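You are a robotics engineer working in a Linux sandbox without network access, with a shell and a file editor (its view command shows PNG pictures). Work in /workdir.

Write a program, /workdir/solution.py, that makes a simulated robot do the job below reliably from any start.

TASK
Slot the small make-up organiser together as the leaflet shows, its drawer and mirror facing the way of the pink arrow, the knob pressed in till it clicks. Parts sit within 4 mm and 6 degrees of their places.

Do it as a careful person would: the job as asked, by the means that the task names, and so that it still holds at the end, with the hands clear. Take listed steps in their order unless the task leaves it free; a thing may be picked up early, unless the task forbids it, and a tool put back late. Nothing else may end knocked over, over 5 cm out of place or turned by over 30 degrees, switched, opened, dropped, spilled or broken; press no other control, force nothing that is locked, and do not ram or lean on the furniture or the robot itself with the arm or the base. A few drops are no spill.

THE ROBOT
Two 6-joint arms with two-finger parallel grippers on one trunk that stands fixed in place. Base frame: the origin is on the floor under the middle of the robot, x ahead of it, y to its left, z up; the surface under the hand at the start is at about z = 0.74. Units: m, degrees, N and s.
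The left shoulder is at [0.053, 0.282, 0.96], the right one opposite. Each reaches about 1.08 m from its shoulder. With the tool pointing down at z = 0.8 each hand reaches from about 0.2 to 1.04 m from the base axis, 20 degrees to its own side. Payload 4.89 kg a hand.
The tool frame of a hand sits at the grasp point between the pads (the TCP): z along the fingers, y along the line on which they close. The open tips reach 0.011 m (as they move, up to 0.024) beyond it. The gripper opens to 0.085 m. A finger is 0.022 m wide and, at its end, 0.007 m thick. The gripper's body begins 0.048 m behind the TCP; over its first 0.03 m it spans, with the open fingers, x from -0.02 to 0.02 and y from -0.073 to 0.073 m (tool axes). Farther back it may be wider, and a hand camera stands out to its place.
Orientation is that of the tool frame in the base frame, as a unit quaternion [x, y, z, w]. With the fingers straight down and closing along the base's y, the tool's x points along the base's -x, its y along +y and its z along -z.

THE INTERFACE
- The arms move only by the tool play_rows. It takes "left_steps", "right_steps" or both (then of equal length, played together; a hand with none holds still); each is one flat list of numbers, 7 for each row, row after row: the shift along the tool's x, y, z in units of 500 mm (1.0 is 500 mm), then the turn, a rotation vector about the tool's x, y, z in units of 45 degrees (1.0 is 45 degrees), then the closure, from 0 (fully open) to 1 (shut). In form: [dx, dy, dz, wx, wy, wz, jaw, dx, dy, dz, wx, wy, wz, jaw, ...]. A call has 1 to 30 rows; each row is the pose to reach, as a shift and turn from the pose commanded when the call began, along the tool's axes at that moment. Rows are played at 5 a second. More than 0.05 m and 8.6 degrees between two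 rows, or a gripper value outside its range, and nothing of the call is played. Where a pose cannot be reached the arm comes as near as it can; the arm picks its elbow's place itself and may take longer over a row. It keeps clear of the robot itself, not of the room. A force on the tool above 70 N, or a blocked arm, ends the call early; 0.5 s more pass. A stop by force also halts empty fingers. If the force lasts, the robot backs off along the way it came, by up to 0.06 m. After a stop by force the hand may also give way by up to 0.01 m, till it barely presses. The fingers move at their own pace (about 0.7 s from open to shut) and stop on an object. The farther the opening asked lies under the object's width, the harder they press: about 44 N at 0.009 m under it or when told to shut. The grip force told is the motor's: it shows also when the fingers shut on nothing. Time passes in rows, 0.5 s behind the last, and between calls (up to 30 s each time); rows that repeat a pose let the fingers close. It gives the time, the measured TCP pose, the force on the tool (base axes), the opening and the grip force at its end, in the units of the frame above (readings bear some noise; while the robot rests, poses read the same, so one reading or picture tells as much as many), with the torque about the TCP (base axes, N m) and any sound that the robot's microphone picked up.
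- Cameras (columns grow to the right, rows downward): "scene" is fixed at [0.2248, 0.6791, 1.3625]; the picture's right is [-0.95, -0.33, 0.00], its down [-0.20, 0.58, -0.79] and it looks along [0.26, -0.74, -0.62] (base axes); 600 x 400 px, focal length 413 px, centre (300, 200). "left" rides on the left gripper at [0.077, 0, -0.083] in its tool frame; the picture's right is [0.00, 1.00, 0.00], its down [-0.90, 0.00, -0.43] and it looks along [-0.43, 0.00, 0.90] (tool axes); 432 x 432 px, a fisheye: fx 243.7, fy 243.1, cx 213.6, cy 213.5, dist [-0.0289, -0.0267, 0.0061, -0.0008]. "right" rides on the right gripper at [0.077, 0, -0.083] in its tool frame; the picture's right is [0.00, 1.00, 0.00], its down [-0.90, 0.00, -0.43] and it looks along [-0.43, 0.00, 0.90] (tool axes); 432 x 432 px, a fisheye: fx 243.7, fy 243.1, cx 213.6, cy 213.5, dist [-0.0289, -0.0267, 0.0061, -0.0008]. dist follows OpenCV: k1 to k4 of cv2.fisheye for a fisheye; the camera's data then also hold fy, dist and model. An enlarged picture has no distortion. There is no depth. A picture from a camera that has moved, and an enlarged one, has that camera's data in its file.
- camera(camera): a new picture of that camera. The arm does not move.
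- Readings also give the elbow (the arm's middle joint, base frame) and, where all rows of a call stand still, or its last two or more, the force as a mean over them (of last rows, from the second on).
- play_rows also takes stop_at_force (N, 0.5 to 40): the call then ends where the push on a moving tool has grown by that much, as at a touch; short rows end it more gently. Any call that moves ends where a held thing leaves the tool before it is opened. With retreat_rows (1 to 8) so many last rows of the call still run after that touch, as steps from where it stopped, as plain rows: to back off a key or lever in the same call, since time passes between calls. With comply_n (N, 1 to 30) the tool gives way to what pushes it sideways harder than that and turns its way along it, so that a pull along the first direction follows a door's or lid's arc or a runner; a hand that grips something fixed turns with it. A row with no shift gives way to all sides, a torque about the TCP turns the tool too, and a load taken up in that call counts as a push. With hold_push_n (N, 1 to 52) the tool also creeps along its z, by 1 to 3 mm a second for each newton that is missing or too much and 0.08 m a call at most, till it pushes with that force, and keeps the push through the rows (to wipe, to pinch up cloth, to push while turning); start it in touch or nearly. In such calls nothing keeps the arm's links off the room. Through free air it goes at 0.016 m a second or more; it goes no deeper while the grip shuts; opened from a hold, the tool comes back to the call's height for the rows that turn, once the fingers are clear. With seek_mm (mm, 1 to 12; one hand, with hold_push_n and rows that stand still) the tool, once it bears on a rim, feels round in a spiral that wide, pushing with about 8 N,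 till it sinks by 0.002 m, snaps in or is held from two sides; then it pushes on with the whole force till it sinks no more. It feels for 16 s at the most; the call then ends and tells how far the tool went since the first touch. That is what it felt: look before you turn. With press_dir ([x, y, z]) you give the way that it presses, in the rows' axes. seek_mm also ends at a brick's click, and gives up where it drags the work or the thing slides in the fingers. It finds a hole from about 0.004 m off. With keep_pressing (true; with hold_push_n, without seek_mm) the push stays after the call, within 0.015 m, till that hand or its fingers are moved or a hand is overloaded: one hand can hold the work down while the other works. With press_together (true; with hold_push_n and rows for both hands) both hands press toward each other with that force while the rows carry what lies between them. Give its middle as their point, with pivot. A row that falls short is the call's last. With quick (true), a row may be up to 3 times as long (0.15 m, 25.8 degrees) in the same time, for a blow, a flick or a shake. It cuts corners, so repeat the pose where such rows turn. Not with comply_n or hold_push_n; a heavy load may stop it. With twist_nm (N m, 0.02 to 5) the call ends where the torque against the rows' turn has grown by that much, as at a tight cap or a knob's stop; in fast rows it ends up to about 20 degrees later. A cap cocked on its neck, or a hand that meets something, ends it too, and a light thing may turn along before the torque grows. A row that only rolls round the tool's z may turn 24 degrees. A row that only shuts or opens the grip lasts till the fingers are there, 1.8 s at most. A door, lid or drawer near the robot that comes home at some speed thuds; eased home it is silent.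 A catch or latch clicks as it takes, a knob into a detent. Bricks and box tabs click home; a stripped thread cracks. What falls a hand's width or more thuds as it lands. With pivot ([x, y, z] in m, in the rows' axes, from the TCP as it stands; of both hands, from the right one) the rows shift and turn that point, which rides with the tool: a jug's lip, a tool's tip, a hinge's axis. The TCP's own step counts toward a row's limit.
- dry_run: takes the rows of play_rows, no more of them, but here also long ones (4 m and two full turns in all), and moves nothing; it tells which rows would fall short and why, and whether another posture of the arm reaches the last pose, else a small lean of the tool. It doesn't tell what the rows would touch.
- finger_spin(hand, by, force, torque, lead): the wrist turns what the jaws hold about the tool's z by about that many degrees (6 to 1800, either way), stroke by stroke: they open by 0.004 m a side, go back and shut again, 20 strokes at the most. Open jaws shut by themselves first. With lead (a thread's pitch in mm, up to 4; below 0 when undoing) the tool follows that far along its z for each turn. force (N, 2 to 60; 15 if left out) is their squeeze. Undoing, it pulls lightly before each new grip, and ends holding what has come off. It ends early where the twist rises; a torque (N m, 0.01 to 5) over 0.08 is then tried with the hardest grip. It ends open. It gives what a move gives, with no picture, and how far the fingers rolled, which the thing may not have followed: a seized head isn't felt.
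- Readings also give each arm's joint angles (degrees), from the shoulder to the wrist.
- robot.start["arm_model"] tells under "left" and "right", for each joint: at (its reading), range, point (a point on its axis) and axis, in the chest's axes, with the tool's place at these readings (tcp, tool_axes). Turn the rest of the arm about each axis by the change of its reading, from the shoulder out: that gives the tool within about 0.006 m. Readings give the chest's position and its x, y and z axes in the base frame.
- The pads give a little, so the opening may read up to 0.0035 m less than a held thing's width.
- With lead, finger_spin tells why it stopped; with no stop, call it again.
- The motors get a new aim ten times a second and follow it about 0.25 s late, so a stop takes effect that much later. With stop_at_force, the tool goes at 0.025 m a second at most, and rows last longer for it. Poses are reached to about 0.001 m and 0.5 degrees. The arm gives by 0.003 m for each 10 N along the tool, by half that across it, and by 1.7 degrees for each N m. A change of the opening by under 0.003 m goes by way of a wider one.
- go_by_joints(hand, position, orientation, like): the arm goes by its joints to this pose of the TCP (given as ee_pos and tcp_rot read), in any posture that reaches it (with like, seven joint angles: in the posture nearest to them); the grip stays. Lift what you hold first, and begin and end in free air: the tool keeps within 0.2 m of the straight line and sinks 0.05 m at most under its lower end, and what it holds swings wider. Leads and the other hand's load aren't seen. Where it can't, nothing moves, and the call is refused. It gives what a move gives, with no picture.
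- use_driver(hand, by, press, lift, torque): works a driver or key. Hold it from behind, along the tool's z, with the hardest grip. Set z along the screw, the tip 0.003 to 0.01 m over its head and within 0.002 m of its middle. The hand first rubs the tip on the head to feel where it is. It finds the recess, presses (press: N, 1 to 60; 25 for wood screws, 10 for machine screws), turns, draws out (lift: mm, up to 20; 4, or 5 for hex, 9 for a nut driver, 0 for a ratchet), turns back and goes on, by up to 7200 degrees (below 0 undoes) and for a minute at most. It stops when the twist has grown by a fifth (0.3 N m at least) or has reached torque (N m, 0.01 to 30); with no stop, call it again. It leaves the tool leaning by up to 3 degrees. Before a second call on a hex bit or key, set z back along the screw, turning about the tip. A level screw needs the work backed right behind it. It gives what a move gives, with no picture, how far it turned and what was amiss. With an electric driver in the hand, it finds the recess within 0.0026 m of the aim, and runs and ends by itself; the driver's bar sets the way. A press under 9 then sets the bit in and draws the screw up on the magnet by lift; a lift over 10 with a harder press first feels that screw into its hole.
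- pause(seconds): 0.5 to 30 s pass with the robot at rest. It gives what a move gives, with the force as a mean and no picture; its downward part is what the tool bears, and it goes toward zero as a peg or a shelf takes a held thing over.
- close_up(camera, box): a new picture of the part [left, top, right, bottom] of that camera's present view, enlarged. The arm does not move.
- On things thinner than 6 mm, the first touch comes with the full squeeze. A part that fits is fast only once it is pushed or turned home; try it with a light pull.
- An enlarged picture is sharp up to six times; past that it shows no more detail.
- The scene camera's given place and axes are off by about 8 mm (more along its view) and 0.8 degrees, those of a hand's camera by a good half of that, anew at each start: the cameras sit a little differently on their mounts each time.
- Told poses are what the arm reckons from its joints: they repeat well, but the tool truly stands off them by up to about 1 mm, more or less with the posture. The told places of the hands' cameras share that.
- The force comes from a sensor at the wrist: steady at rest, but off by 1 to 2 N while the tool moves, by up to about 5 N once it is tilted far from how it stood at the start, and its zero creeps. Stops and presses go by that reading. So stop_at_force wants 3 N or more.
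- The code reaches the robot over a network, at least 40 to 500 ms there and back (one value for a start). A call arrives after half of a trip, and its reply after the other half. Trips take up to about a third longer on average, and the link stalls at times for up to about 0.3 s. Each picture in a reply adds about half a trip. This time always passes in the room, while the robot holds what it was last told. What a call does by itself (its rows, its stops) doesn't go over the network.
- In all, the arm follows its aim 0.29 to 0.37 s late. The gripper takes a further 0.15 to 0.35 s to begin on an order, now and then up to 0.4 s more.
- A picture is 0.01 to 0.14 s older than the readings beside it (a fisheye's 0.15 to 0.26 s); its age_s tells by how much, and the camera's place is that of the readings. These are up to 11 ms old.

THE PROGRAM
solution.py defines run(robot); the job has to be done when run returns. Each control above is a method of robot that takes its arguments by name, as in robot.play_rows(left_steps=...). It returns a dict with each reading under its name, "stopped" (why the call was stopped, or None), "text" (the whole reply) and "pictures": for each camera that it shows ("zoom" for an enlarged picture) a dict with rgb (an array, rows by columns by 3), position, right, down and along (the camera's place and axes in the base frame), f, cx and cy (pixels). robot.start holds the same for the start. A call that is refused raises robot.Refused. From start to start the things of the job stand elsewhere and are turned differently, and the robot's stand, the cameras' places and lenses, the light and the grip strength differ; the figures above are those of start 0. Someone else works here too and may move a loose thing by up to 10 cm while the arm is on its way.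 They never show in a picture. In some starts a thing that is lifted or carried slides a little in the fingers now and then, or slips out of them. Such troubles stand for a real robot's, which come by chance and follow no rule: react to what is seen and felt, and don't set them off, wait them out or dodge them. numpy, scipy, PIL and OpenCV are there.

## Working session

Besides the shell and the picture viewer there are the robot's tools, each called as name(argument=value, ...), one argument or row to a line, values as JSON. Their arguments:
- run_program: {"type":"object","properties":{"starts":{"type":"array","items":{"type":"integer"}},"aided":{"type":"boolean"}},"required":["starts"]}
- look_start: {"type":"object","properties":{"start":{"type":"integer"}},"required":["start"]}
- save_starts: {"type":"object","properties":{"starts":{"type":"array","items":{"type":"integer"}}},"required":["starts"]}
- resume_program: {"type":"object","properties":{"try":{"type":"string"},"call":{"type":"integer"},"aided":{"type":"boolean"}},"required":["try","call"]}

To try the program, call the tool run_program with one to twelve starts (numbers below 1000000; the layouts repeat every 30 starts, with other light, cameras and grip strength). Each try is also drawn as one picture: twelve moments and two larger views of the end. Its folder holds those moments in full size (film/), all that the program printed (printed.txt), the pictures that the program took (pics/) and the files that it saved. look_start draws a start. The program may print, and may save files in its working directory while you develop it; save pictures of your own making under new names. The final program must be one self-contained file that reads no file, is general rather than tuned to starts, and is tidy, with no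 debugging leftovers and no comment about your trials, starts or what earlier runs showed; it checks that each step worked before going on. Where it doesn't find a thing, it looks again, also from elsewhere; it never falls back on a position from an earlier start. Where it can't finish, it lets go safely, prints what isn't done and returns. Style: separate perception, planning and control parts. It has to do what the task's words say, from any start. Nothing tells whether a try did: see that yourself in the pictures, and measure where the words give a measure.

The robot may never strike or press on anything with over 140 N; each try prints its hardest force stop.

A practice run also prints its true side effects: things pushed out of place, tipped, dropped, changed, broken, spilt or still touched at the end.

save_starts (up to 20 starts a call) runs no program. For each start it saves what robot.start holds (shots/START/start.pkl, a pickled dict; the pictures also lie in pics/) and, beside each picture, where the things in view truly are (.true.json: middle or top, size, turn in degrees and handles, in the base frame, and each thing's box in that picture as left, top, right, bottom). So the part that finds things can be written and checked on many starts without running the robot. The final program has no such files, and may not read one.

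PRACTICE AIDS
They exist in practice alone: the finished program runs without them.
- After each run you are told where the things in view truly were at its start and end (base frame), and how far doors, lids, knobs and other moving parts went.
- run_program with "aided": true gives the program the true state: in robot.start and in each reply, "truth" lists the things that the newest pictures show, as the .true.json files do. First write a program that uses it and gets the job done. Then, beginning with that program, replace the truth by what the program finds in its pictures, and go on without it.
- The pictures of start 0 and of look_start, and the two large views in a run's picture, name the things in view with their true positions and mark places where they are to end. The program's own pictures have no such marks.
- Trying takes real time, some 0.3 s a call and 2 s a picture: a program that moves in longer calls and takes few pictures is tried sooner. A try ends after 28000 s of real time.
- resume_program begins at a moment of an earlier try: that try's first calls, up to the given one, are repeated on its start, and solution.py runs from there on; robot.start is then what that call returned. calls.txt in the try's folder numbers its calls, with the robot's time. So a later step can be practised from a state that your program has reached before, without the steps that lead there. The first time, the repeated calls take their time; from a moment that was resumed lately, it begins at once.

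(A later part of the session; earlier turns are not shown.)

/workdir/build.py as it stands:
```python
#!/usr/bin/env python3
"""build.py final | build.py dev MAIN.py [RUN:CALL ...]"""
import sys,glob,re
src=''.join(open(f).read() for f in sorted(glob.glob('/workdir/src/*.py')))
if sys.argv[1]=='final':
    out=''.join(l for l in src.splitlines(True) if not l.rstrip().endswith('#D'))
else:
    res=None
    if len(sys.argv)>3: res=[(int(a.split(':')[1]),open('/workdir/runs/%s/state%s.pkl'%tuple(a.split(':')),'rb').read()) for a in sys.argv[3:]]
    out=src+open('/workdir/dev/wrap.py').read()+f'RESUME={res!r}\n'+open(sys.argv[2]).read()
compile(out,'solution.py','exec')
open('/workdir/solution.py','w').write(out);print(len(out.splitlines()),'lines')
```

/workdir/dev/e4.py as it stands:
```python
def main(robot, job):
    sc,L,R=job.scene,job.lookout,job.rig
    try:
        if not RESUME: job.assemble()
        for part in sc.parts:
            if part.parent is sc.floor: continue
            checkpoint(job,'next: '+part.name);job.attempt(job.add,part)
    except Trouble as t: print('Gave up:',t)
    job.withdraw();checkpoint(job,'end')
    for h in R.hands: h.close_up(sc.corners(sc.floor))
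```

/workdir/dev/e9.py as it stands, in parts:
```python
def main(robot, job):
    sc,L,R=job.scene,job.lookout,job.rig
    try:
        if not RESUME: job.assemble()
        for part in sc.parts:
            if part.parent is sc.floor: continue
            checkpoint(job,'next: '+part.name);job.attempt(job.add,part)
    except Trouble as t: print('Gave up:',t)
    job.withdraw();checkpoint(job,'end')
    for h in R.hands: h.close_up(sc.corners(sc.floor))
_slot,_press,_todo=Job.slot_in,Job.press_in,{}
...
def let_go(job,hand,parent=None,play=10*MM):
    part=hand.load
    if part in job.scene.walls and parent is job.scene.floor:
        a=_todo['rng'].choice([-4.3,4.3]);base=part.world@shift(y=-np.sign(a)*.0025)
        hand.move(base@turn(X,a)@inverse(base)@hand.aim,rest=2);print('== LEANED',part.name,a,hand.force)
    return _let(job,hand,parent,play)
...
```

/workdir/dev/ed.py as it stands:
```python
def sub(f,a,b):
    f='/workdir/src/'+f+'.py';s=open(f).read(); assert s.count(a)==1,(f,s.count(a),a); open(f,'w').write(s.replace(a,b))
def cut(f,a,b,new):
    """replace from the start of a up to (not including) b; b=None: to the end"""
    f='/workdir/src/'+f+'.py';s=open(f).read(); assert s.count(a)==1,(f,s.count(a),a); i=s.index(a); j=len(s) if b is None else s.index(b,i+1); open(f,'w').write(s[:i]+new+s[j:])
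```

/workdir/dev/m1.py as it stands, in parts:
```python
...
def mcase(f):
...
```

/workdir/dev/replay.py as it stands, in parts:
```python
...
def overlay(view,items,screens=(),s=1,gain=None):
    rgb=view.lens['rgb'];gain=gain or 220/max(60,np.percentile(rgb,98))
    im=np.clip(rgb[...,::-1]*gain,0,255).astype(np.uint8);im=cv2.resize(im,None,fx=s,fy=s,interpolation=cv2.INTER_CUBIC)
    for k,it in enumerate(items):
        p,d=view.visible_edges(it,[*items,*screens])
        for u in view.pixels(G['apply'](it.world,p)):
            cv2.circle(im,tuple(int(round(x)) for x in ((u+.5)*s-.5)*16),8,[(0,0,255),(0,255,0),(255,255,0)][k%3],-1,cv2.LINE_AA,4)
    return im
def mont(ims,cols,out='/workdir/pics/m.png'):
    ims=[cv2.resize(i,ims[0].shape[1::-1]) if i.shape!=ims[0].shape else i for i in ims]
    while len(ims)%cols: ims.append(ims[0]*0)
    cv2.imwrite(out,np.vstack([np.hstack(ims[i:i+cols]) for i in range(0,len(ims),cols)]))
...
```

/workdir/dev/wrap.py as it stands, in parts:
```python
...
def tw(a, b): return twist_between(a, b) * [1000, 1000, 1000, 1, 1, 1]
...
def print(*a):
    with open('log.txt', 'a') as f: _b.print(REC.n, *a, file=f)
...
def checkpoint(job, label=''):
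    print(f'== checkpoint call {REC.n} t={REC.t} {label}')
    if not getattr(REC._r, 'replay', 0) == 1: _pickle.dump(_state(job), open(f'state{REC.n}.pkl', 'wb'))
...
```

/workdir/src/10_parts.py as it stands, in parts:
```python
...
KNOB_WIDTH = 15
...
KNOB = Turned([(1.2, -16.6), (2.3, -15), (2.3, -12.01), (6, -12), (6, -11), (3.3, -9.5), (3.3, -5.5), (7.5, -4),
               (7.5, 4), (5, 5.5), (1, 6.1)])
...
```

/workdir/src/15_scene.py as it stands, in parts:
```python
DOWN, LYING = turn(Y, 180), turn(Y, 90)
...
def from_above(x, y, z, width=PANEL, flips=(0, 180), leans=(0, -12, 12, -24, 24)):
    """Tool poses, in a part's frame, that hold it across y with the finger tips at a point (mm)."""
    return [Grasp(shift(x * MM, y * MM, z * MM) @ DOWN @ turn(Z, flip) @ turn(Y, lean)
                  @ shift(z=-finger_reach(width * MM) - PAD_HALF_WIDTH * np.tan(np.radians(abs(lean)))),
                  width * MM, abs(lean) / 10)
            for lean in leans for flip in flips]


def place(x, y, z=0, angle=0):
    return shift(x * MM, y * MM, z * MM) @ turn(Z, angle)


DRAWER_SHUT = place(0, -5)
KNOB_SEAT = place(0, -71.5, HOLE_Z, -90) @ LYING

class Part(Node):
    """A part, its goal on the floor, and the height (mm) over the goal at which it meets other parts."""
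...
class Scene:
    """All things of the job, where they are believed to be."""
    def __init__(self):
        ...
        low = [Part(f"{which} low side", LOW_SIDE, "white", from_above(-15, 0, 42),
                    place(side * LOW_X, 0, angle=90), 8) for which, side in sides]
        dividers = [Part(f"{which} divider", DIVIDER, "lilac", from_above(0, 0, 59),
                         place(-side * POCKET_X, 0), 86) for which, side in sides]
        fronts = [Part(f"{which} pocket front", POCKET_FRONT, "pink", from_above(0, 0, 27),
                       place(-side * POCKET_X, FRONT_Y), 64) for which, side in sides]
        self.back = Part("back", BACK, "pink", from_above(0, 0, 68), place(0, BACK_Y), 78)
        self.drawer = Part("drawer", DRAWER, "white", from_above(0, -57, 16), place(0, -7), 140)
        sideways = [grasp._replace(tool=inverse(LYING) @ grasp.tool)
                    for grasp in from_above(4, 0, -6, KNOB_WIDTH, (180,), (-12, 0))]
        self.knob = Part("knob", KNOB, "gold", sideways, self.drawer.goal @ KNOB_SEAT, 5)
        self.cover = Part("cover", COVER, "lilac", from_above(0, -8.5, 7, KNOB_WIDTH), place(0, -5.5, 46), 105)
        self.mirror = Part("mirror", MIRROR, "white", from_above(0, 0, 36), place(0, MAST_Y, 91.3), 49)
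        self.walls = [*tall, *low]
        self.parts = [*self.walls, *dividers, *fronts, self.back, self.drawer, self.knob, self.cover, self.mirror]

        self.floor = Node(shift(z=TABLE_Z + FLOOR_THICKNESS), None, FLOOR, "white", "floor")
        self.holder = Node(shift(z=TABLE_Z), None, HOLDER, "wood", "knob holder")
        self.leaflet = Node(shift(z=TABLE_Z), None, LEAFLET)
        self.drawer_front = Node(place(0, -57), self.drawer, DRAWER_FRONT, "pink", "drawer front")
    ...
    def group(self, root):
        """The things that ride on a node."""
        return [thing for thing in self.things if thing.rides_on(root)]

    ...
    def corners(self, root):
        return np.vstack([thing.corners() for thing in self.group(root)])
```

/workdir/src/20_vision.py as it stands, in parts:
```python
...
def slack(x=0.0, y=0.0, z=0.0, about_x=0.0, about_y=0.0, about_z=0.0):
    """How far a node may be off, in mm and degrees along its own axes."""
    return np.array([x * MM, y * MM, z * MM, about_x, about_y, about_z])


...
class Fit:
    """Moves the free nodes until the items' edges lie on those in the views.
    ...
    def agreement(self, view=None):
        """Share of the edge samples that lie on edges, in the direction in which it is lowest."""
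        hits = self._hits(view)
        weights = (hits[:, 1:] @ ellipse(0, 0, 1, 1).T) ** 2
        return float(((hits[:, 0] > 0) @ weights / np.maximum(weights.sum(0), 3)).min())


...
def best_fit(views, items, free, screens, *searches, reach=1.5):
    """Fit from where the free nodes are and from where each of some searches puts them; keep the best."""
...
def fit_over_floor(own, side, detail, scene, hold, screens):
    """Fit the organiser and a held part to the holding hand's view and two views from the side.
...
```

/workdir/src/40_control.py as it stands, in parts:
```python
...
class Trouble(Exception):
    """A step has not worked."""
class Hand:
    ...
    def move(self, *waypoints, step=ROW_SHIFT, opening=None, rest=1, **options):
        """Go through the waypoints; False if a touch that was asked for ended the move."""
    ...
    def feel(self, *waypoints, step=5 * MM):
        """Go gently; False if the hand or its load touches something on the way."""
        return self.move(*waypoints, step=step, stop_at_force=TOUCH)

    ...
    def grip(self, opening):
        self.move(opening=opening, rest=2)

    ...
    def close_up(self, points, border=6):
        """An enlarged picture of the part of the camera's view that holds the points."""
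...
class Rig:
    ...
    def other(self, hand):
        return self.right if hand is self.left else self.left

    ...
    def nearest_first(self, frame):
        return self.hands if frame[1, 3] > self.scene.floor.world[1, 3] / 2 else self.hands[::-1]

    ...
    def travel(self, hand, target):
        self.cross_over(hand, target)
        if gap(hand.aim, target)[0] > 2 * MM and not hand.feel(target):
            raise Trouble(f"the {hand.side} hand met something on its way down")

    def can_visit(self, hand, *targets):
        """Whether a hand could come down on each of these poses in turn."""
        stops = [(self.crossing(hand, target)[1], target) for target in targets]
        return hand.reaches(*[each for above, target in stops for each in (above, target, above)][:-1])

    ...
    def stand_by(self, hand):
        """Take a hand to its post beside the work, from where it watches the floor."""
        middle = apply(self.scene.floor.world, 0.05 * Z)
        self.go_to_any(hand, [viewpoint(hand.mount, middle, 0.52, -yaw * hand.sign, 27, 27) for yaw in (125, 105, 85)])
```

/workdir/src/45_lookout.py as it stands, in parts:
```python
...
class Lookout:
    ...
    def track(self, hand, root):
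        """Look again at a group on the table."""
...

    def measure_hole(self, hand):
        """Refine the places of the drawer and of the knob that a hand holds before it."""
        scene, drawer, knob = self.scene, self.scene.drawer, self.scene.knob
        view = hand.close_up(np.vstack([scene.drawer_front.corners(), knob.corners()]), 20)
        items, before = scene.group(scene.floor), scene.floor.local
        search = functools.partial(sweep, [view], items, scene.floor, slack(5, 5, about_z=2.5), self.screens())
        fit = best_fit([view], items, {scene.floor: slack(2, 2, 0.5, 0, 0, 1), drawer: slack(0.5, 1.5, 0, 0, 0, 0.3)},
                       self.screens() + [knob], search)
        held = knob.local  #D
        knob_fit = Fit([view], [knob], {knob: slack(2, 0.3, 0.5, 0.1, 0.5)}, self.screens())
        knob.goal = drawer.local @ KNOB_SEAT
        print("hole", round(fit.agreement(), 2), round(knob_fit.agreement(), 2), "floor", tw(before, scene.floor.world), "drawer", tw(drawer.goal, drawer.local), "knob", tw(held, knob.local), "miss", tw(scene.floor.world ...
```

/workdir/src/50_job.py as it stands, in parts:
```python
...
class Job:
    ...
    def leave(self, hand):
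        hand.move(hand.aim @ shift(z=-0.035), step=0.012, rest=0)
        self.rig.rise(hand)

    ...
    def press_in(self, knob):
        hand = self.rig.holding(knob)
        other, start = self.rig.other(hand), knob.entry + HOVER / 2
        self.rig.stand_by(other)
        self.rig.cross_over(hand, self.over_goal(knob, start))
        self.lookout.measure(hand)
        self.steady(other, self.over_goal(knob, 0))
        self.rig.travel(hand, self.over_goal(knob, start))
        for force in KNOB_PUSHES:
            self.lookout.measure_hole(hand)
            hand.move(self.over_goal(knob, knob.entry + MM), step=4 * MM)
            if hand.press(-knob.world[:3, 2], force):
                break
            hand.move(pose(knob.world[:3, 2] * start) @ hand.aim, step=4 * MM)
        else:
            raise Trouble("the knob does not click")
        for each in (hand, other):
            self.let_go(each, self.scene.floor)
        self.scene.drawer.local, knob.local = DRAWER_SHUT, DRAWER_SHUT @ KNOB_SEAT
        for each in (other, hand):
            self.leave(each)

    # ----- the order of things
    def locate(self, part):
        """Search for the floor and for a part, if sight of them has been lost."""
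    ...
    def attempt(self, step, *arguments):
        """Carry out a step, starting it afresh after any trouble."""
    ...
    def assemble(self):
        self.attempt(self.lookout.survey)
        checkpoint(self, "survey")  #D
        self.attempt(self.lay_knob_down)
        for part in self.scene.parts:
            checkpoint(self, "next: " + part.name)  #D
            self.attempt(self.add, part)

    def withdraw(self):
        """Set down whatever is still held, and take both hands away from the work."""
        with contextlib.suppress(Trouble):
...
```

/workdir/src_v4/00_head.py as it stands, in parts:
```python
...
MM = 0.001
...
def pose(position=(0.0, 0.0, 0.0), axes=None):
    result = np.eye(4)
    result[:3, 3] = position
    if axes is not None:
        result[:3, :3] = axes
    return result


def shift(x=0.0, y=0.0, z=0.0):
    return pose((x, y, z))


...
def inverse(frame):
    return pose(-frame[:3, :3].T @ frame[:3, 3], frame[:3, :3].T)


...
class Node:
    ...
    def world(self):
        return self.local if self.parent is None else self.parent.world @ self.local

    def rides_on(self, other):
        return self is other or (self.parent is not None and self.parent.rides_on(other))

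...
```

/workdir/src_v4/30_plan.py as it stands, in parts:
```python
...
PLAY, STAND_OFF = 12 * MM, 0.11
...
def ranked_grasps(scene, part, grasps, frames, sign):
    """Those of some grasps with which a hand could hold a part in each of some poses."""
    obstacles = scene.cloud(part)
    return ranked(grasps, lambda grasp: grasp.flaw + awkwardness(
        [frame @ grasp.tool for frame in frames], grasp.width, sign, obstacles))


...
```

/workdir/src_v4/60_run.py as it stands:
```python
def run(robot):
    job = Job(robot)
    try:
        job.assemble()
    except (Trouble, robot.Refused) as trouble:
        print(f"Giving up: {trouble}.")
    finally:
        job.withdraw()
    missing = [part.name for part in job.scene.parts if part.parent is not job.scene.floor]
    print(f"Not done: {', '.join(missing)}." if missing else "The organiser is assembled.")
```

```bash
cd /workdir && export OMP_NUM_THREADS=1; cat > dev/m3.py <<'E'
"""m3.py CASE... : held part overlays"""
exec(open('/workdir/dev/m1.py').read())
ims=[]
for g in sys.argv[1:]:
    c,sc,by,views,scr=mcase(f'/workdir/mc/{g}.pkl');b=by['hold'].local;fit_over_floor(*views,sc,by['hold'],scr);print(tw(b,by['hold'].local))
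    ims+=[overlay(v,sc.group(by['hold']),scr) for v in (views[0],views[2])]
mont(ims,4)
E
python3 dev/m3.py 023_start29_536 023_start29_548 023_start29_552 023_start29_123
```

```text
   fits [0.75, 0.84] [0.85, 0.35] [0.07 0.19]
[ 0.18 -0.29 -0.08  0.11  0.23 -0.18]
   fits [0.78, 0.77] [0.91, 0.94] [0.21 0.19]
[ 0.1  -0.15 -0.34  0.03 -5.06  0.02]
   fits [0.77, 0.84] [0.76, 0.52] [0.33 0.07]
[0.23 0.02 0.18 0.13 0.41 0.11]
   fits [0.83, 0.67] [0.7, 0.84] [ 0.09 -0.01]
[ 0.19 -0.31  0.27  0.03  0.13  0.09]
```

View /workdir/pics/m.png

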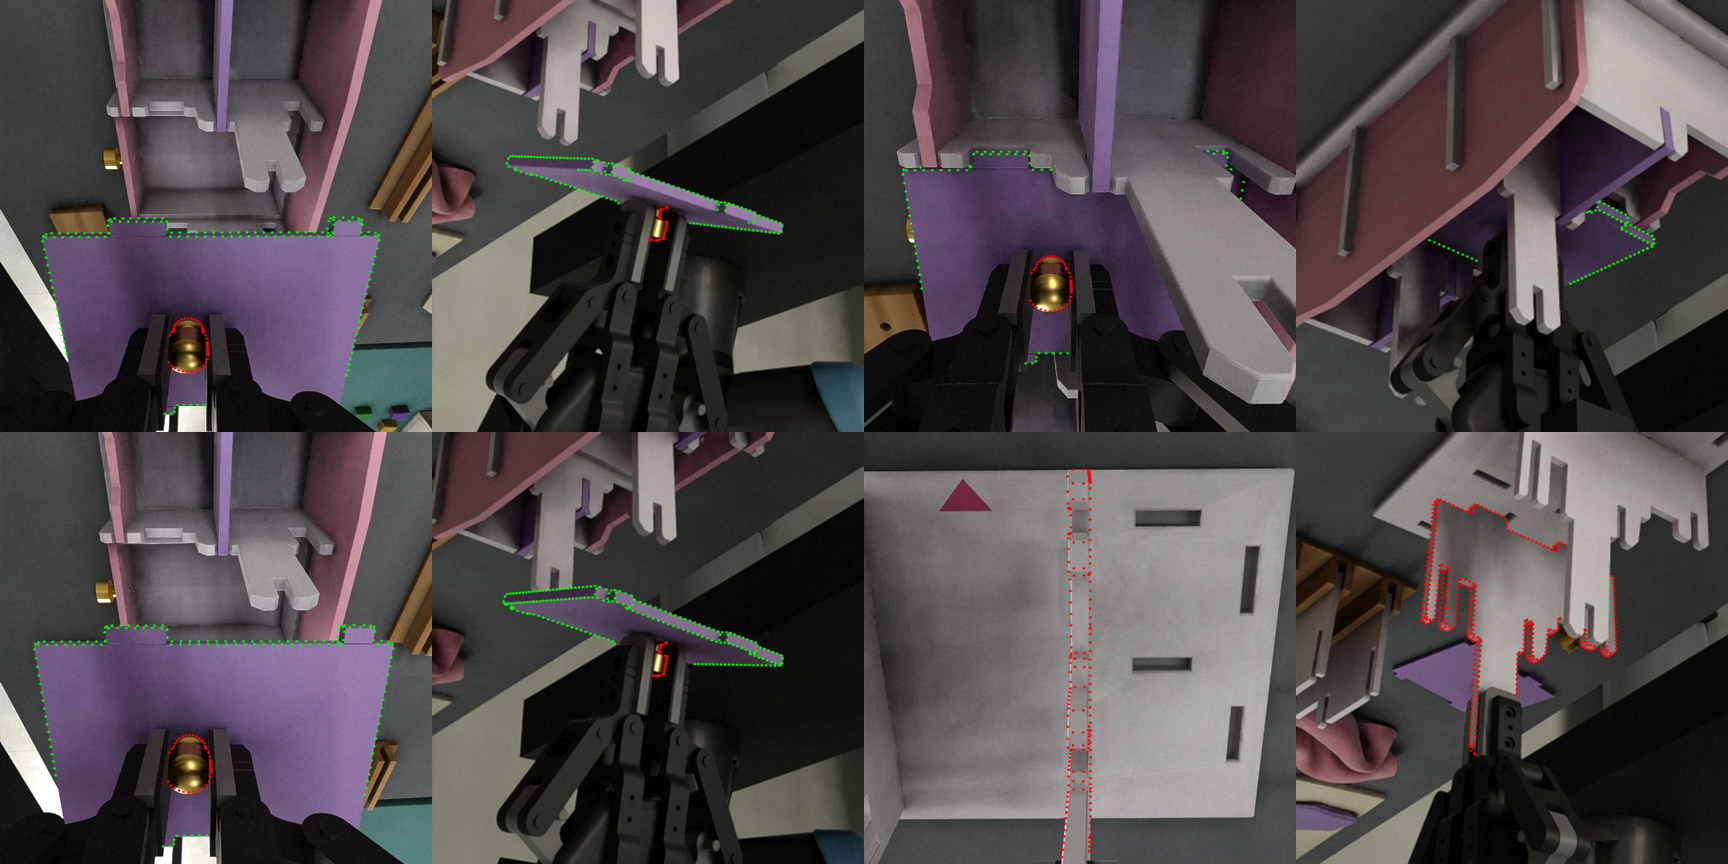

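```bash
cd /workdir && export OMP_NUM_THREADS=1; python3 - <<'E'
exec(open('dev/ed.py').read())
cut('45_lookout','    def measure_hole(self, hand):',None,'''    def measure_drawer(self, hand):
        """Refine the places of the organiser and its drawer from a hand before them; gives that view."""
        scene, floor, drawer, screens = self.scene, self.scene.floor, self.scene.drawer, self.screens()
        view = hand.close_up(np.vstack([scene.drawer_front.corners(), scene.knob.corners()]), 20)
        before = floor.local  #D
        searches = [functools.partial(sweep, [view], scene.group(node), node, room, screens)
                    for node, room in ((floor, slack(5, 5, about_z=2.5)), (drawer, slack(y=25)))]
        free = {floor: slack(2, 2, 0.5, 0, 0, 1), drawer: slack(0.5, 1.5, 0, 0, 0, 0.3)}
        fit = (  #D
        best_fit([view], scene.group(floor), free, screens, *searches)
        )  #D
        print("drawer", round(fit.agreement(), 2), "floor", tw(before, floor.world), "drawer", tw(DRAWER_SHUT, drawer.local))  #D
        return view

    def measure_hole(self, hand):
        """Refine the places of the drawer's hole and of the knob that a hand holds before it."""
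        knob = self.scene.knob
        held = knob.local  #D
        Fit([self.measure_drawer(hand)], [knob], {knob: slack(2, 0.3, 0.5, 0.1, 0.5)}, self.screens())
        knob.goal = self.scene.drawer.local @ KNOB_SEAT
        print("hole: knob", tw(held, knob.local), "miss", tw(self.scene.floor.world @ knob.goal, knob.world))  #D
''')
sub('50_job','''            self.let_go(each, self.scene.floor)
        self.scene.drawer.local, knob.local = DRAWER_SHUT, DRAWER_SHUT @ KNOB_SEAT
        for each in (other, hand):
            self.leave(each)
''','''            self.let_go(each, self.scene.drawer)
        self.scene.drawer.local, knob.local = DRAWER_SHUT, KNOB_SEAT
        for each in (other, hand):
            self.leave(each)

    def choose_push(self):
        """A hand, and a pose before the knob from which its shut fingers can push the drawer home."""
        knob = self.scene.knob
        for hand in self.rig.nearest_first(knob.world):
            self.rig.stand_by(self.rig.other(hand))
            for push in ranked_grasps(self.scene, knob, DRAWER_PUSHES, [knob.world], hand.sign):
                if self.rig.can_visit(hand, knob.world @ push.tool):
                    return hand, push.tool
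        raise Trouble("the drawer is out of reach")

    def shut_drawer(self):
        """Look whether the drawer is still home, and push it there if it is not."""
        scene, knob = self.scene, self.scene.knob
        self.locate(scene.drawer)
        for _ in range(3):
            hand, push = self.choose_push()
            self.rig.travel(hand, shift(z=STAND_OFF) @ knob.world @ push)
            self.lookout.track(hand, scene.floor)
            self.lookout.measure_drawer(hand)
            if scene.drawer.local[1, 3] > DRAWER_SHUT[1, 3] - 2 * MM:
                return
            hand.grip(0)
            if hand.feel(knob.world @ push):
                hand.feel(scene.floor.world @ DRAWER_SHUT @ KNOB_SEAT @ shift(z=-5 * MM) @ push, step=2 * MM)
                hand.move(knob.world @ push)
        raise Trouble("the drawer does not shut")
''')
sub('50_job','''            self.attempt(self.add, part)
''','''            self.attempt(self.add, part)
        checkpoint(self, "next: shut")  #D
        self.attempt(self.shut_drawer)
''')
sub('60_run','part.parent is not job.scene.floor','not part.rides_on(job.scene.floor)')
sub('15_scene','''DRAWER_SHUT = place(0, -5)
''','''def beside_knob(ahead, width):
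    """Tool poses from above, in the frame of a knob that lies level, with the pads so far (mm) along its axis."""
    return [grasp._replace(tool=inverse(LYING) @ grasp.tool)
            for grasp in from_above(ahead, 0, -6, width, flips=(180,), leans=(-12, 0))]


DRAWER_PUSHES = beside_knob(21, 0)
DRAWER_SHUT = place(0, -5)
''')
cut('15_scene','        sideways = [grasp._replace','        self.cover = Part','''        self.knob = Part("knob", KNOB, "gold", beside_knob(4, KNOB_WIDTH), self.drawer.goal @ KNOB_SEAT, 5)
''')
E
python3 - <<'E'
exec(open('/workdir/dev/lib.py').read())
sc=Scene()
for g in sc.knob.grasps+DRAWER_PUSHES: print((DRAWER_SHUT@KNOB_SEAT@g.tool)[:3]*[1,1,1,1000])
E
sed -i 's/if part.parent is sc.floor: continue/if part.rides_on(sc.floor): continue/' dev/e4.py dev/e7.py dev/e9.py
cp dev/e9.py dev/e10.py; cat >> dev/e10.py <<'E'
SEED=2;NDROPS=2
_shut=Job.shut_drawer
def shut(job):
    if 'pulled' not in _todo:
        _todo['pulled']=1;sc=job.scene;hand,_=job.choose_push();g=beside_knob(7,KNOB_WIDTH)[1];t=sc.knob.world@g.tool
        job.rig.travel(hand,shift(z=.11)@t);hand.move(opening=.027,rest=3);hand.feel(t);hand.grip(0);d=_todo['rng'].uniform(.002,.012)
        hand.move(pose(sc.knob.world[:3,2]*d)@hand.aim,step=.003);job.let_go(hand);job.leave(hand);print('== PULLED',d)
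    return _shut(job)
Job.shut_drawer=shut
E
python3 build.py dev dev/e10.py
```

```text
[[  0.    -1.    -0.     0.  ]
 [ -0.98  -0.     0.21 -85.99]
 [ -0.21   0.    -0.98  41.83]]
[[  0.    -1.     0.     0.  ]
 [ -1.    -0.    -0.   -80.5 ]
 [  0.     0.    -1.    40.07]]
[[   0.     -1.     -0.      0.  ]
 [  -0.98   -0.      0.21 -102.94]
 [  -0.21    0.     -0.98   41.58]]
[[  0.    -1.     0.     0.  ]
 [ -1.    -0.    -0.   -97.5 ]
 [  0.     0.    -1.    39.82]]
2383 lines
```

run_program(
  starts=[34,39,33,35,36,37,41,44],
)

```text
start 34: the program ran to its end; ended at 487 s after 216 calls; force stops 0; side effects: og post1 is still touched; picture: runs/024_start34/film.png
truly, at the start (base frame, m): white organiser floor middle [0.354, 0.045, 0.745], turned -1.0 degrees; low white side middle [0.43, 0.26, 0.789], turned -104.0 degrees; low white side middle [0.469, 0.251, 0.789], turned -104.0 degrees; tall white wall middle [0.508, 0.241, 0.82], turned -104.0 degrees; tall white wall middle [0.547, 0.232, 0.82], turned -104.0 degrees; pink pocket front middle [0.442, -0.215, 0.778], turned -91.0 degrees; lilac divider middle [0.518, -0.217, 0.789], turned -91.0 degrees; pink pocket front middle [0.48, -0.216, 0.778], turned -91.0 degrees; lilac divider middle [0.556, -0.218, 0.789], turned -91.0 degrees; long pink back middle [0.531, -0.016, 0.794], turned -94.0 degrees; small organiser drawer middle [0.303, -0.211, 0.762], turned -81.0 degrees; lilac drawer cover middle [0.286, 0.203, 0.752], turned -8.0 degrees; cat-ear mirror middle [0.404, -0.214, 0.779], turned -91.0 degrees; gold drawer knob middle [0.316, -0.128, 0.751], turned 38.0 degrees; green muslin cloth middle [0.608, 0.419, 0.757], its own corners [[0.612, 0.517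, 0.742], [0.675, 0.499, 0.741], [0.724, 0.367, 0.753], [0.516, 0.406, 0.744]], 31% lying open; narrow panel rack middle [0.48, -0.216, 0.754], turned -91.0 degrees
truly, at the end (base frame, m): white organiser floor middle [0.355, 0.048, 0.745], turned -1.0 degrees; low white side middle [0.43, 0.26, 0.789], turned -104.0 degrees; low white side middle [0.469, 0.251, 0.789], turned -104.0 degrees; tall white wall middle [0.397, 0.048, 0.816], turned 89.0 degrees; tall white wall middle [0.503, 0.353, 1.045], turned 54.0 degrees; pink pocket front middle [0.442, -0.215, 0.778], turned -91.0 degrees; lilac divider middle [0.518, -0.217, 0.789], turned -91.0 degrees; pink pocket front middle [0.48, -0.216, 0.778], turned -91.0 degrees; lilac divider middle [0.556, -0.218, 0.789], turned -91.0 degrees; long pink back middle [0.531, -0.023, 0.794], turned -95.0 degrees; small organiser drawer middle [0.303, -0.211, 0.762], turned -81.0 degrees; lilac drawer cover middle [0.286, 0.203, 0.752], turned -8.0 degrees; cat-ear mirror middle [0.404, -0.214, 0.779], turned -91.0 degrees; gold drawer knob middle [0.439, -0.114, 0.747], turned -135.0 degrees; narrow panel rack middle [0.48, -0.216, 0.754], turned -91.0 degrees; wide panel rack middle [0.488, 0.246, 0.754], turned -104.0 degrees

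start 39: the program ran to its end; ended at 1291 s after 542 calls; force stops 0; side effects: none; picture: runs/024_start39/film.png
truly, at the start (base frame, m): white organiser floor middle [0.413, -0.011, 0.745], turned -86.0 degrees; low white side middle [0.507, 0.233, 0.789], turned -97.0 degrees; low white side middle [0.547, 0.229, 0.789], turned -97.0 degrees; tall white wall middle [0.586, 0.224, 0.82], turned -97.0 degrees; tall white wall middle [0.626, 0.219, 0.82], turned -97.0 degrees; pink pocket front middle [0.439, -0.209, 0.778], turned -94.0 degrees; lilac divider middle [0.515, -0.215, 0.789], turned -94.0 degrees; pink pocket front middle [0.477, -0.212, 0.778], turned -94.0 degrees; lilac divider middle [0.553, -0.217, 0.789], turned -94.0 degrees; long pink back middle [0.571, -0.012, 0.794], turned -85.0 degrees; small organiser drawer middle [0.284, -0.225, 0.762], turned -83.0 degrees; lilac drawer cover middle [0.367, 0.197, 0.752], turned 87.0 degrees; cat-ear mirror middle [0.401, -0.206, 0.779], turned -94.0 degrees; gold drawer knob middle [0.322, -0.005, 0.752], turned -170.0 degrees; wide panel rack middle [0.567, 0.226, 0.754], turned -97.0 degrees; pink eyeshadow pan middle [0.594, -0.518, 0.747], turned -93.0 degrees
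truly, at the end (base frame, m): white organiser floor middle [0.42, -0.008, 0.745], turned -86.0 degrees; low white side middle [0.427, -0.116, 0.785], turned 4.0 degrees; low white side middle [0.414, 0.099, 0.785], turned 4.0 degrees; tall white wall middle [0.423, -0.051, 0.816], turned 4.0 degrees; tall white wall middle [0.418, 0.034, 0.816], turned 4.0 degrees; pink pocket front middle [0.371, -0.087, 0.774], turned -87.0 degrees; lilac divider middle [0.425, -0.083, 0.785], turned -87.0 degrees; pink pocket front middle [0.362, 0.063, 0.774], turned -86.0 degrees; lilac divider middle [0.416, 0.067, 0.785], turned -86.0 degrees; long pink back middle [0.478, -0.005, 0.798], turned 94.0 degrees; small organiser drawer middle [0.416, -0.009, 0.772], turned -86.0 degrees; lilac drawer cover middle [0.415, -0.008, 0.808], turned -86.0 degrees; cat-ear mirror middle [0.439, -0.007, 0.874], turned -86.0 degrees; gold drawer knob middle [0.35, -0.013, 0.772], turned -86.0 degrees; wide panel rack middle [0.567, 0.226, 0.754], turned -97.0 degrees; narrow panel rack middle [0.478, -0.212, 0.754], turned -94.0 degrees

start 33: the program ran to its end; ended at 1324 s after 556 calls; force stops 0; side effects: none; picture: runs/024_start33/film.png
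truly, at the start (base frame, m): white organiser floor middle [0.415, -0.005, 0.745], turned -90.0 degrees; low white side middle [0.462, 0.218, 0.789], turned -96.0 degrees; low white side middle [0.502, 0.214, 0.789], turned -96.0 degrees; tall white wall middle [0.541, 0.21, 0.82], turned -96.0 degrees; tall white wall middle [0.581, 0.205, 0.82], turned -96.0 degrees; pink pocket front middle [0.455, -0.198, 0.778], turned -85.0 degrees; lilac divider middle [0.531, -0.191, 0.789], turned -85.0 degrees; pink pocket front middle [0.493, -0.194, 0.778], turned -85.0 degrees; lilac divider middle [0.569, -0.187, 0.789], turned -85.0 degrees; long pink back middle [0.558, -0.005, 0.794], turned -84.0 degrees; small organiser drawer middle [0.283, -0.2, 0.762], turned -100.0 degrees; lilac drawer cover middle [0.346, 0.244, 0.752], turned 16.0 degrees; cat-ear mirror middle [0.417, -0.201, 0.779], turned -85.0 degrees; gold drawer knob middle [0.323, -0.296, 0.751], turned -152.0 degrees; green muslin cloth middle [0.608, 0.419, 0.757], its own corners [[0.612, 0.517, 0.742], [0.675, 0.499, 0.741], [0.724, 0.367, 0.753], [0.516, 0.406, 0.744]], 31% lying open; wide panel rack middle [0.521, 0.212, 0.754], turned -96.0 degrees
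truly, at the end (base frame, m): white organiser floor middle [0.42, -0.003, 0.745], turned -91.0 degrees; low white side middle [0.419, -0.111, 0.785], turned -1.0 degrees; low white side middle [0.421, 0.104, 0.785], turned -1.0 degrees; tall white wall middle [0.42, -0.046, 0.816], turned -1.0 degrees; tall white wall middle [0.42, 0.039, 0.816], turned -1.0 degrees; pink pocket front middle [0.365, -0.078, 0.774], turned -91.0 degrees; lilac divider middle [0.419, -0.079, 0.785], turned -91.0 degrees; pink pocket front middle [0.366, 0.072, 0.774], turned -91.0 degrees; lilac divider middle [0.42, 0.072, 0.785], turned -91.0 degrees; long pink back middle [0.477, -0.004, 0.798], turned -91.0 degrees; small organiser drawer middle [0.415, -0.003, 0.772], turned -91.0 degrees; lilac drawer cover middle [0.414, -0.003, 0.808], turned -91.0 degrees; cat-ear mirror middle [0.439, -0.004, 0.874], turned -91.0 degrees; gold drawer knob middle [0.349, -0.002, 0.772], turned -91.0 degrees; wide panel rack middle [0.521, 0.212, 0.754], turned -96.0 degrees; narrow panel rack middle [0.493, -0.194, 0.754], turned -85.0 degrees

start 35: the program ran to its end; ended at 1258 s after 610 calls; force stops 0; side effects: none; picture: runs/024_start35/film.png
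truly, at the start (base frame, m): white organiser floor middle [0.432, -0.003, 0.745], turned -88.0 degrees; low white side middle [0.459, 0.218, 0.789], turned -79.0 degrees; low white side middle [0.498, 0.225, 0.789], turned -79.0 degrees; tall white wall middle [0.537, 0.233, 0.82], turned -79.0 degrees; tall white wall middle [0.577, 0.24, 0.82], turned -79.0 degrees; pink pocket front middle [0.475, -0.228, 0.778], turned -89.0 degrees; lilac divider middle [0.551, -0.227, 0.789], turned -89.0 degrees; pink pocket front middle [0.513, -0.227, 0.778], turned -89.0 degrees; lilac divider middle [0.589, -0.226, 0.789], turned -89.0 degrees; long pink back middle [0.582, -0.004, 0.794], turned -92.0 degrees; small organiser drawer middle [0.337, -0.193, 0.762], turned -96.0 degrees; lilac drawer cover middle [0.343, 0.248, 0.752], turned -18.0 degrees; cat-ear mirror middle [0.437, -0.229, 0.779], turned -89.0 degrees; gold drawer knob middle [0.299, 0.0, 0.751], turned 69.0 degrees; purple eyeshadow pan middle [0.726, -0.518, 0.747], turned -82.0 degrees; green eyeshadow pan middle [0.66, -0.518, 0.747], turned -84.0 degrees
truly, at the end (base frame, m): white organiser floor middle [0.438, -0.002, 0.745], turned -88.0 degrees; low white side middle [0.443, -0.109, 0.785], turned 2.0 degrees; low white side middle [0.433, 0.106, 0.785], turned 2.0 degrees; tall white wall middle [0.44, -0.044, 0.816], turned 2.0 degrees; tall white wall middle [0.437, 0.041, 0.816], turned 2.0 degrees; pink pocket front middle [0.387, -0.079, 0.774], turned -88.0 degrees; lilac divider middle [0.441, -0.077, 0.785], turned -88.0 degrees; pink pocket front middle [0.381, 0.071, 0.774], turned -87.0 degrees; lilac divider middle [0.435, 0.073, 0.785], turned -87.0 degrees; long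 pink back middle [0.495, 0.0, 0.798], turned 92.0 degrees; small organiser drawer middle [0.433, -0.003, 0.772], turned -88.0 degrees; lilac drawer cover middle [0.433, -0.002, 0.808], turned -88.0 degrees; cat-ear mirror middle [0.392, -0.212, 0.746], turned 89.0 degrees; gold drawer knob middle [0.367, -0.006, 0.772], turned 92.0 degrees; narrow panel rack middle [0.513, -0.227, 0.754], turned -89.0 degrees; wide panel rack middle [0.518, 0.229, 0.754], turned -79.0 degrees

start 36: the program ran to its end; ended at 1163 s after 574 calls; force stops 0; side effects: none; picture: runs/024_start36/film.png
truly, at the start (base frame, m): white organiser floor middle [0.41, -0.019, 0.745], turned -91.0 degrees; low white side middle [0.466, 0.201, 0.789], turned -89.0 degrees; low white side middle [0.506, 0.201, 0.789], turned -89.0 degrees; tall white wall middle [0.546, 0.202, 0.82], turned -89.0 degrees; tall white wall middle [0.586, 0.203, 0.82], turned -89.0 degrees; pink pocket front middle [0.44, -0.205, 0.778], turned -90.0 degrees; lilac divider middle [0.516, -0.205, 0.789], turned -90.0 degrees; pink pocket front middle [0.478, -0.205, 0.778], turned -90.0 degrees; lilac divider middle [0.554, -0.205, 0.789], turned -90.0 degrees; long pink back middle [0.53, -0.008, 0.794], turned -86.0 degrees; small organiser drawer middle [0.284, -0.216, 0.762], turned -89.0 degrees; lilac drawer cover middle [0.304, 0.218, 0.752], turned 114.0 degrees; cat-ear mirror middle [0.402, -0.205, 0.779], turned -90.0 degrees; gold drawer knob middle [0.398, -0.288, 0.751], turned -156.0 degrees; leaflet middle [0.751, 0.02, 0.873], turned -93.0 degrees; wide panel rack middle [0.526, 0.202, 0.754], turned -89.0 degrees
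truly, at the end (base frame, m): white organiser floor middle [0.417, -0.019, 0.745], turned -90.0 degrees; low white side middle [0.417, -0.127, 0.785], turned 0.0 degrees; low white side middle [0.418, 0.089, 0.785], turned 0.0 degrees; tall white wall middle [0.417, -0.061, 0.816], turned 0.0 degrees; tall white wall middle [0.418, 0.024, 0.816], turned 0.0 degrees; pink pocket front middle [0.363, -0.094, 0.774], turned -90.0 degrees; lilac divider middle [0.417, -0.094, 0.785], turned -90.0 degrees; pink pocket front middle [0.364, 0.057, 0.774], turned -90.0 degrees; lilac divider middle [0.418, 0.056, 0.785], turned -90.0 degrees; long pink back middle [0.475, -0.02, 0.798], turned 90.0 degrees; small organiser drawer middle [0.413, -0.019, 0.772], turned -90.0 degrees; lilac drawer cover middle [0.412, -0.019, 0.808], turned -90.0 degrees; cat-ear mirror middle [0.436, -0.02, 0.874], turned -90.0 degrees; gold drawer knob middle [0.347, -0.018, 0.772], turned -90.0 degrees; wide panel rack middle [0.526, 0.202, 0.754], turned -89.0 degrees; narrow panel rack middle [0.479, -0.205, 0.754], turned -89.0 degrees

start 37: the program ran to its end; ended at 2116 s after 946 calls; force stops 0; side effects: none; picture: runs/024_start37/film.png
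truly, at the start (base frame, m): white organiser floor middle [0.414, -0.121, 0.745], turned -98.0 degrees; low white side middle [0.427, 0.139, 0.789], turned -83.0 degrees; low white side middle [0.466, 0.144, 0.789], turned -83.0 degrees; tall white wall middle [0.506, 0.149, 0.82], turned -83.0 degrees; tall white wall middle [0.546, 0.153, 0.82], turned -83.0 degrees; pink pocket front middle [0.45, -0.322, 0.778], turned -87.0 degrees; lilac divider middle [0.525, -0.318, 0.789], turned -87.0 degrees; pink pocket front middle [0.488, -0.32, 0.778], turned -87.0 degrees; lilac divider middle [0.563, -0.317, 0.789], turned -87.0 degrees; long pink back middle [0.553, -0.099, 0.794], turned -94.0 degrees; small organiser drawer middle [0.304, -0.326, 0.762], turned -76.0 degrees; lilac drawer cover middle [0.301, 0.18, 0.752], turned -151.0 degrees; cat-ear mirror middle [0.412, -0.323, 0.779], turned -87.0 degrees; gold drawer knob middle [0.42, 0.031, 0.751], turned 127.0 degrees; wide panel rack middle [0.486, 0.146, 0.754], turned -83.0 degrees; leaflet middle [0.727, -0.073, 0.873], turned -87.0 degrees
truly, at the end (base frame, m): white organiser floor middle [0.41, -0.157, 0.745], turned -92.0 degrees; low white side middle [0.406, -0.265, 0.785], turned -2.0 degrees; low white side middle [0.413, -0.049, 0.785], turned -2.0 degrees; tall white wall middle [0.408, -0.2, 0.816], turned -2.0 degrees; tall white wall middle [0.411, -0.114, 0.816], turned -2.0 degrees; pink pocket front middle [0.353, 0.018, 0.772], turned 89.0 degrees; lilac divider middle [0.407, -0.232, 0.785], turned -92.0 degrees; pink pocket front middle [0.358, -0.08, 0.774], turned -92.0 degrees; lilac divider middle [0.412, -0.082, 0.785], turned -92.0 degrees; long pink back middle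 [0.553, -0.099, 0.794], turned -94.0 degrees; small organiser drawer middle [0.304, -0.327, 0.762], turned -77.0 degrees; lilac drawer cover middle [0.301, 0.18, 0.752], turned -151.0 degrees; cat-ear mirror middle [0.412, -0.324, 0.779], turned -88.0 degrees; gold drawer knob middle [0.279, 0.035, 0.748], turned 150.0 degrees; leaflet middle [0.727, -0.073, 0.873], turned -87.0 degrees; wide panel rack middle [0.486, 0.146, 0.754], turned -83.0 degrees

start 41: the program ran to its end; ended at 2567 s after 893 calls; force stops 0; side effects: none; picture: runs/024_start41/film.png
truly, at the start (base frame, m): white organiser floor middle [0.399, -0.066, 0.745], turned -88.0 degrees; low white side middle [0.417, 0.16, 0.789], turned -85.0 degrees; low white side middle [0.456, 0.163, 0.789], turned -85.0 degrees; tall white wall middle [0.496, 0.167, 0.82], turned -85.0 degrees; tall white wall middle [0.536, 0.17, 0.82], turned -85.0 degrees; pink pocket front middle [0.442, -0.273, 0.778], turned -88.0 degrees; lilac divider middle [0.518, -0.271, 0.789], turned -88.0 degrees; pink pocket front middle [0.48, -0.272, 0.778], turned -88.0 degrees; lilac divider middle [0.556, -0.269, 0.789], turned -88.0 degrees; long pink back middle [0.547, -0.092, 0.794], turned -89.0 degrees; small organiser drawer middle [0.295, -0.261, 0.762], turned -97.0 degrees; lilac drawer cover middle [0.299, 0.163, 0.752], turned -28.0 degrees; cat-ear mirror middle [0.404, -0.275, 0.779], turned -88.0 degrees; gold drawer knob middle [0.358, -0.336, 0.751], turned 73.0 degrees; pink eyeshadow pan middle [0.594, -0.568, 0.747], turned -93.0 degrees; wide panel rack middle [0.476, 0.165, 0.754], turned -85.0 degrees
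truly, at the end (base frame, m): white organiser floor middle [0.4, -0.064, 0.745], turned -88.0 degrees; low white side middle [0.405, -0.174, 0.785], turned 2.0 degrees; low white side middle [0.395, 0.044, 0.785], turned 2.0 degrees; tall white wall middle [0.401, -0.101, 0.816], turned 2.0 degrees; tall white wall middle [0.398, -0.027, 0.816], turned 2.0 degrees; pink pocket front middle [0.442, -0.274, 0.778], turned -87.0 degrees; lilac divider middle [0.403, -0.139, 0.785], turned -87.0 degrees; pink pocket front middle [0.428, -0.138, 0.786], turned 92.0 degrees; lilac divider middle [0.396, 0.011, 0.785], turned -87.0 degrees; long pink back middle [0.547, -0.092, 0.794], turned -89.0 degrees; small organiser drawer middle [0.295, -0.261, 0.762], turned -97.0 degrees; lilac drawer cover middle [0.299, 0.163, 0.752], turned -28.0 degrees; cat-ear mirror middle [0.404, -0.275, 0.779], turned -88.0 degrees; gold drawer knob middle [0.267, -0.058, 0.748], turned -9.0 degrees; narrow panel rack middle [0.481, -0.272, 0.754], turned -87.0 degrees; wide panel rack middle [0.476, 0.165, 0.754], turned -85.0 degrees

start 44: the program ran to its end; ended at 1122 s after 550 calls; force stops 0; side effects: none; picture: runs/024_start44/film.png
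truly, at the start (base frame, m): white organiser floor middle [0.401, -0.006, 0.745], turned -86.0 degrees; low white side middle [0.425, 0.204, 0.789], turned -83.0 degrees; low white side middle [0.465, 0.209, 0.789], turned -83.0 degrees; tall white wall middle [0.505, 0.214, 0.82], turned -83.0 degrees; tall white wall middle [0.545, 0.218, 0.82], turned -83.0 degrees; pink pocket front middle [0.434, -0.21, 0.778], turned -89.0 degrees; lilac divider middle [0.51, -0.209, 0.789], turned -89.0 degrees; pink pocket front middle [0.472, -0.209, 0.778], turned -89.0 degrees; lilac divider middle [0.548, -0.208, 0.789], turned -89.0 degrees; long pink back middle [0.518, -0.021, 0.794], turned -89.0 degrees; small organiser drawer middle [0.291, -0.21, 0.762], turned -90.0 degrees; lilac drawer cover middle [0.312, 0.222, 0.752], turned -25.0 degrees; cat-ear mirror middle [0.396, -0.21, 0.779], turned -89.0 degrees; gold drawer knob middle [0.273, -0.009, 0.751], turned 170.0 degrees; leaflet middle [0.732, 0.055, 0.873], turned -101.0 degrees; narrow panel rack middle [0.472, -0.209, 0.754], turned -89.0 degrees
truly, at the end (base frame, m): white organiser floor middle [0.407, -0.004, 0.745], turned -86.0 degrees; low white side middle [0.415, -0.111, 0.785], turned 4.0 degrees; low white side middle [0.399, 0.103, 0.785], turned 4.0 degrees; tall white wall middle [0.411, -0.047, 0.816], turned 4.0 degrees; tall white wall middle [0.404, 0.038, 0.816], turned 4.0 degrees; pink pocket front middle [0.359, -0.083, 0.774], turned -86.0 degrees; lilac divider middle [0.413, -0.079, 0.785], turned -86.0 degrees; pink pocket front middle [0.348, 0.066, 0.774], turned -86.0 degrees; lilac divider middle [0.402, 0.07, 0.785], turned -86.0 degrees; long pink back middle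 [0.464, 0.0, 0.798], turned 94.0 degrees; small organiser drawer middle [0.403, -0.005, 0.772], turned -86.0 degrees; lilac drawer cover middle [0.402, -0.005, 0.808], turned -86.0 degrees; cat-ear mirror middle [0.426, -0.003, 0.874], turned -86.0 degrees; gold drawer knob middle [0.337, -0.01, 0.772], turned -86.0 degrees; wide panel rack middle [0.485, 0.211, 0.754], turned -83.0 degrees; leaflet middle [0.732, 0.055, 0.873], turned -101.0 degrees
```

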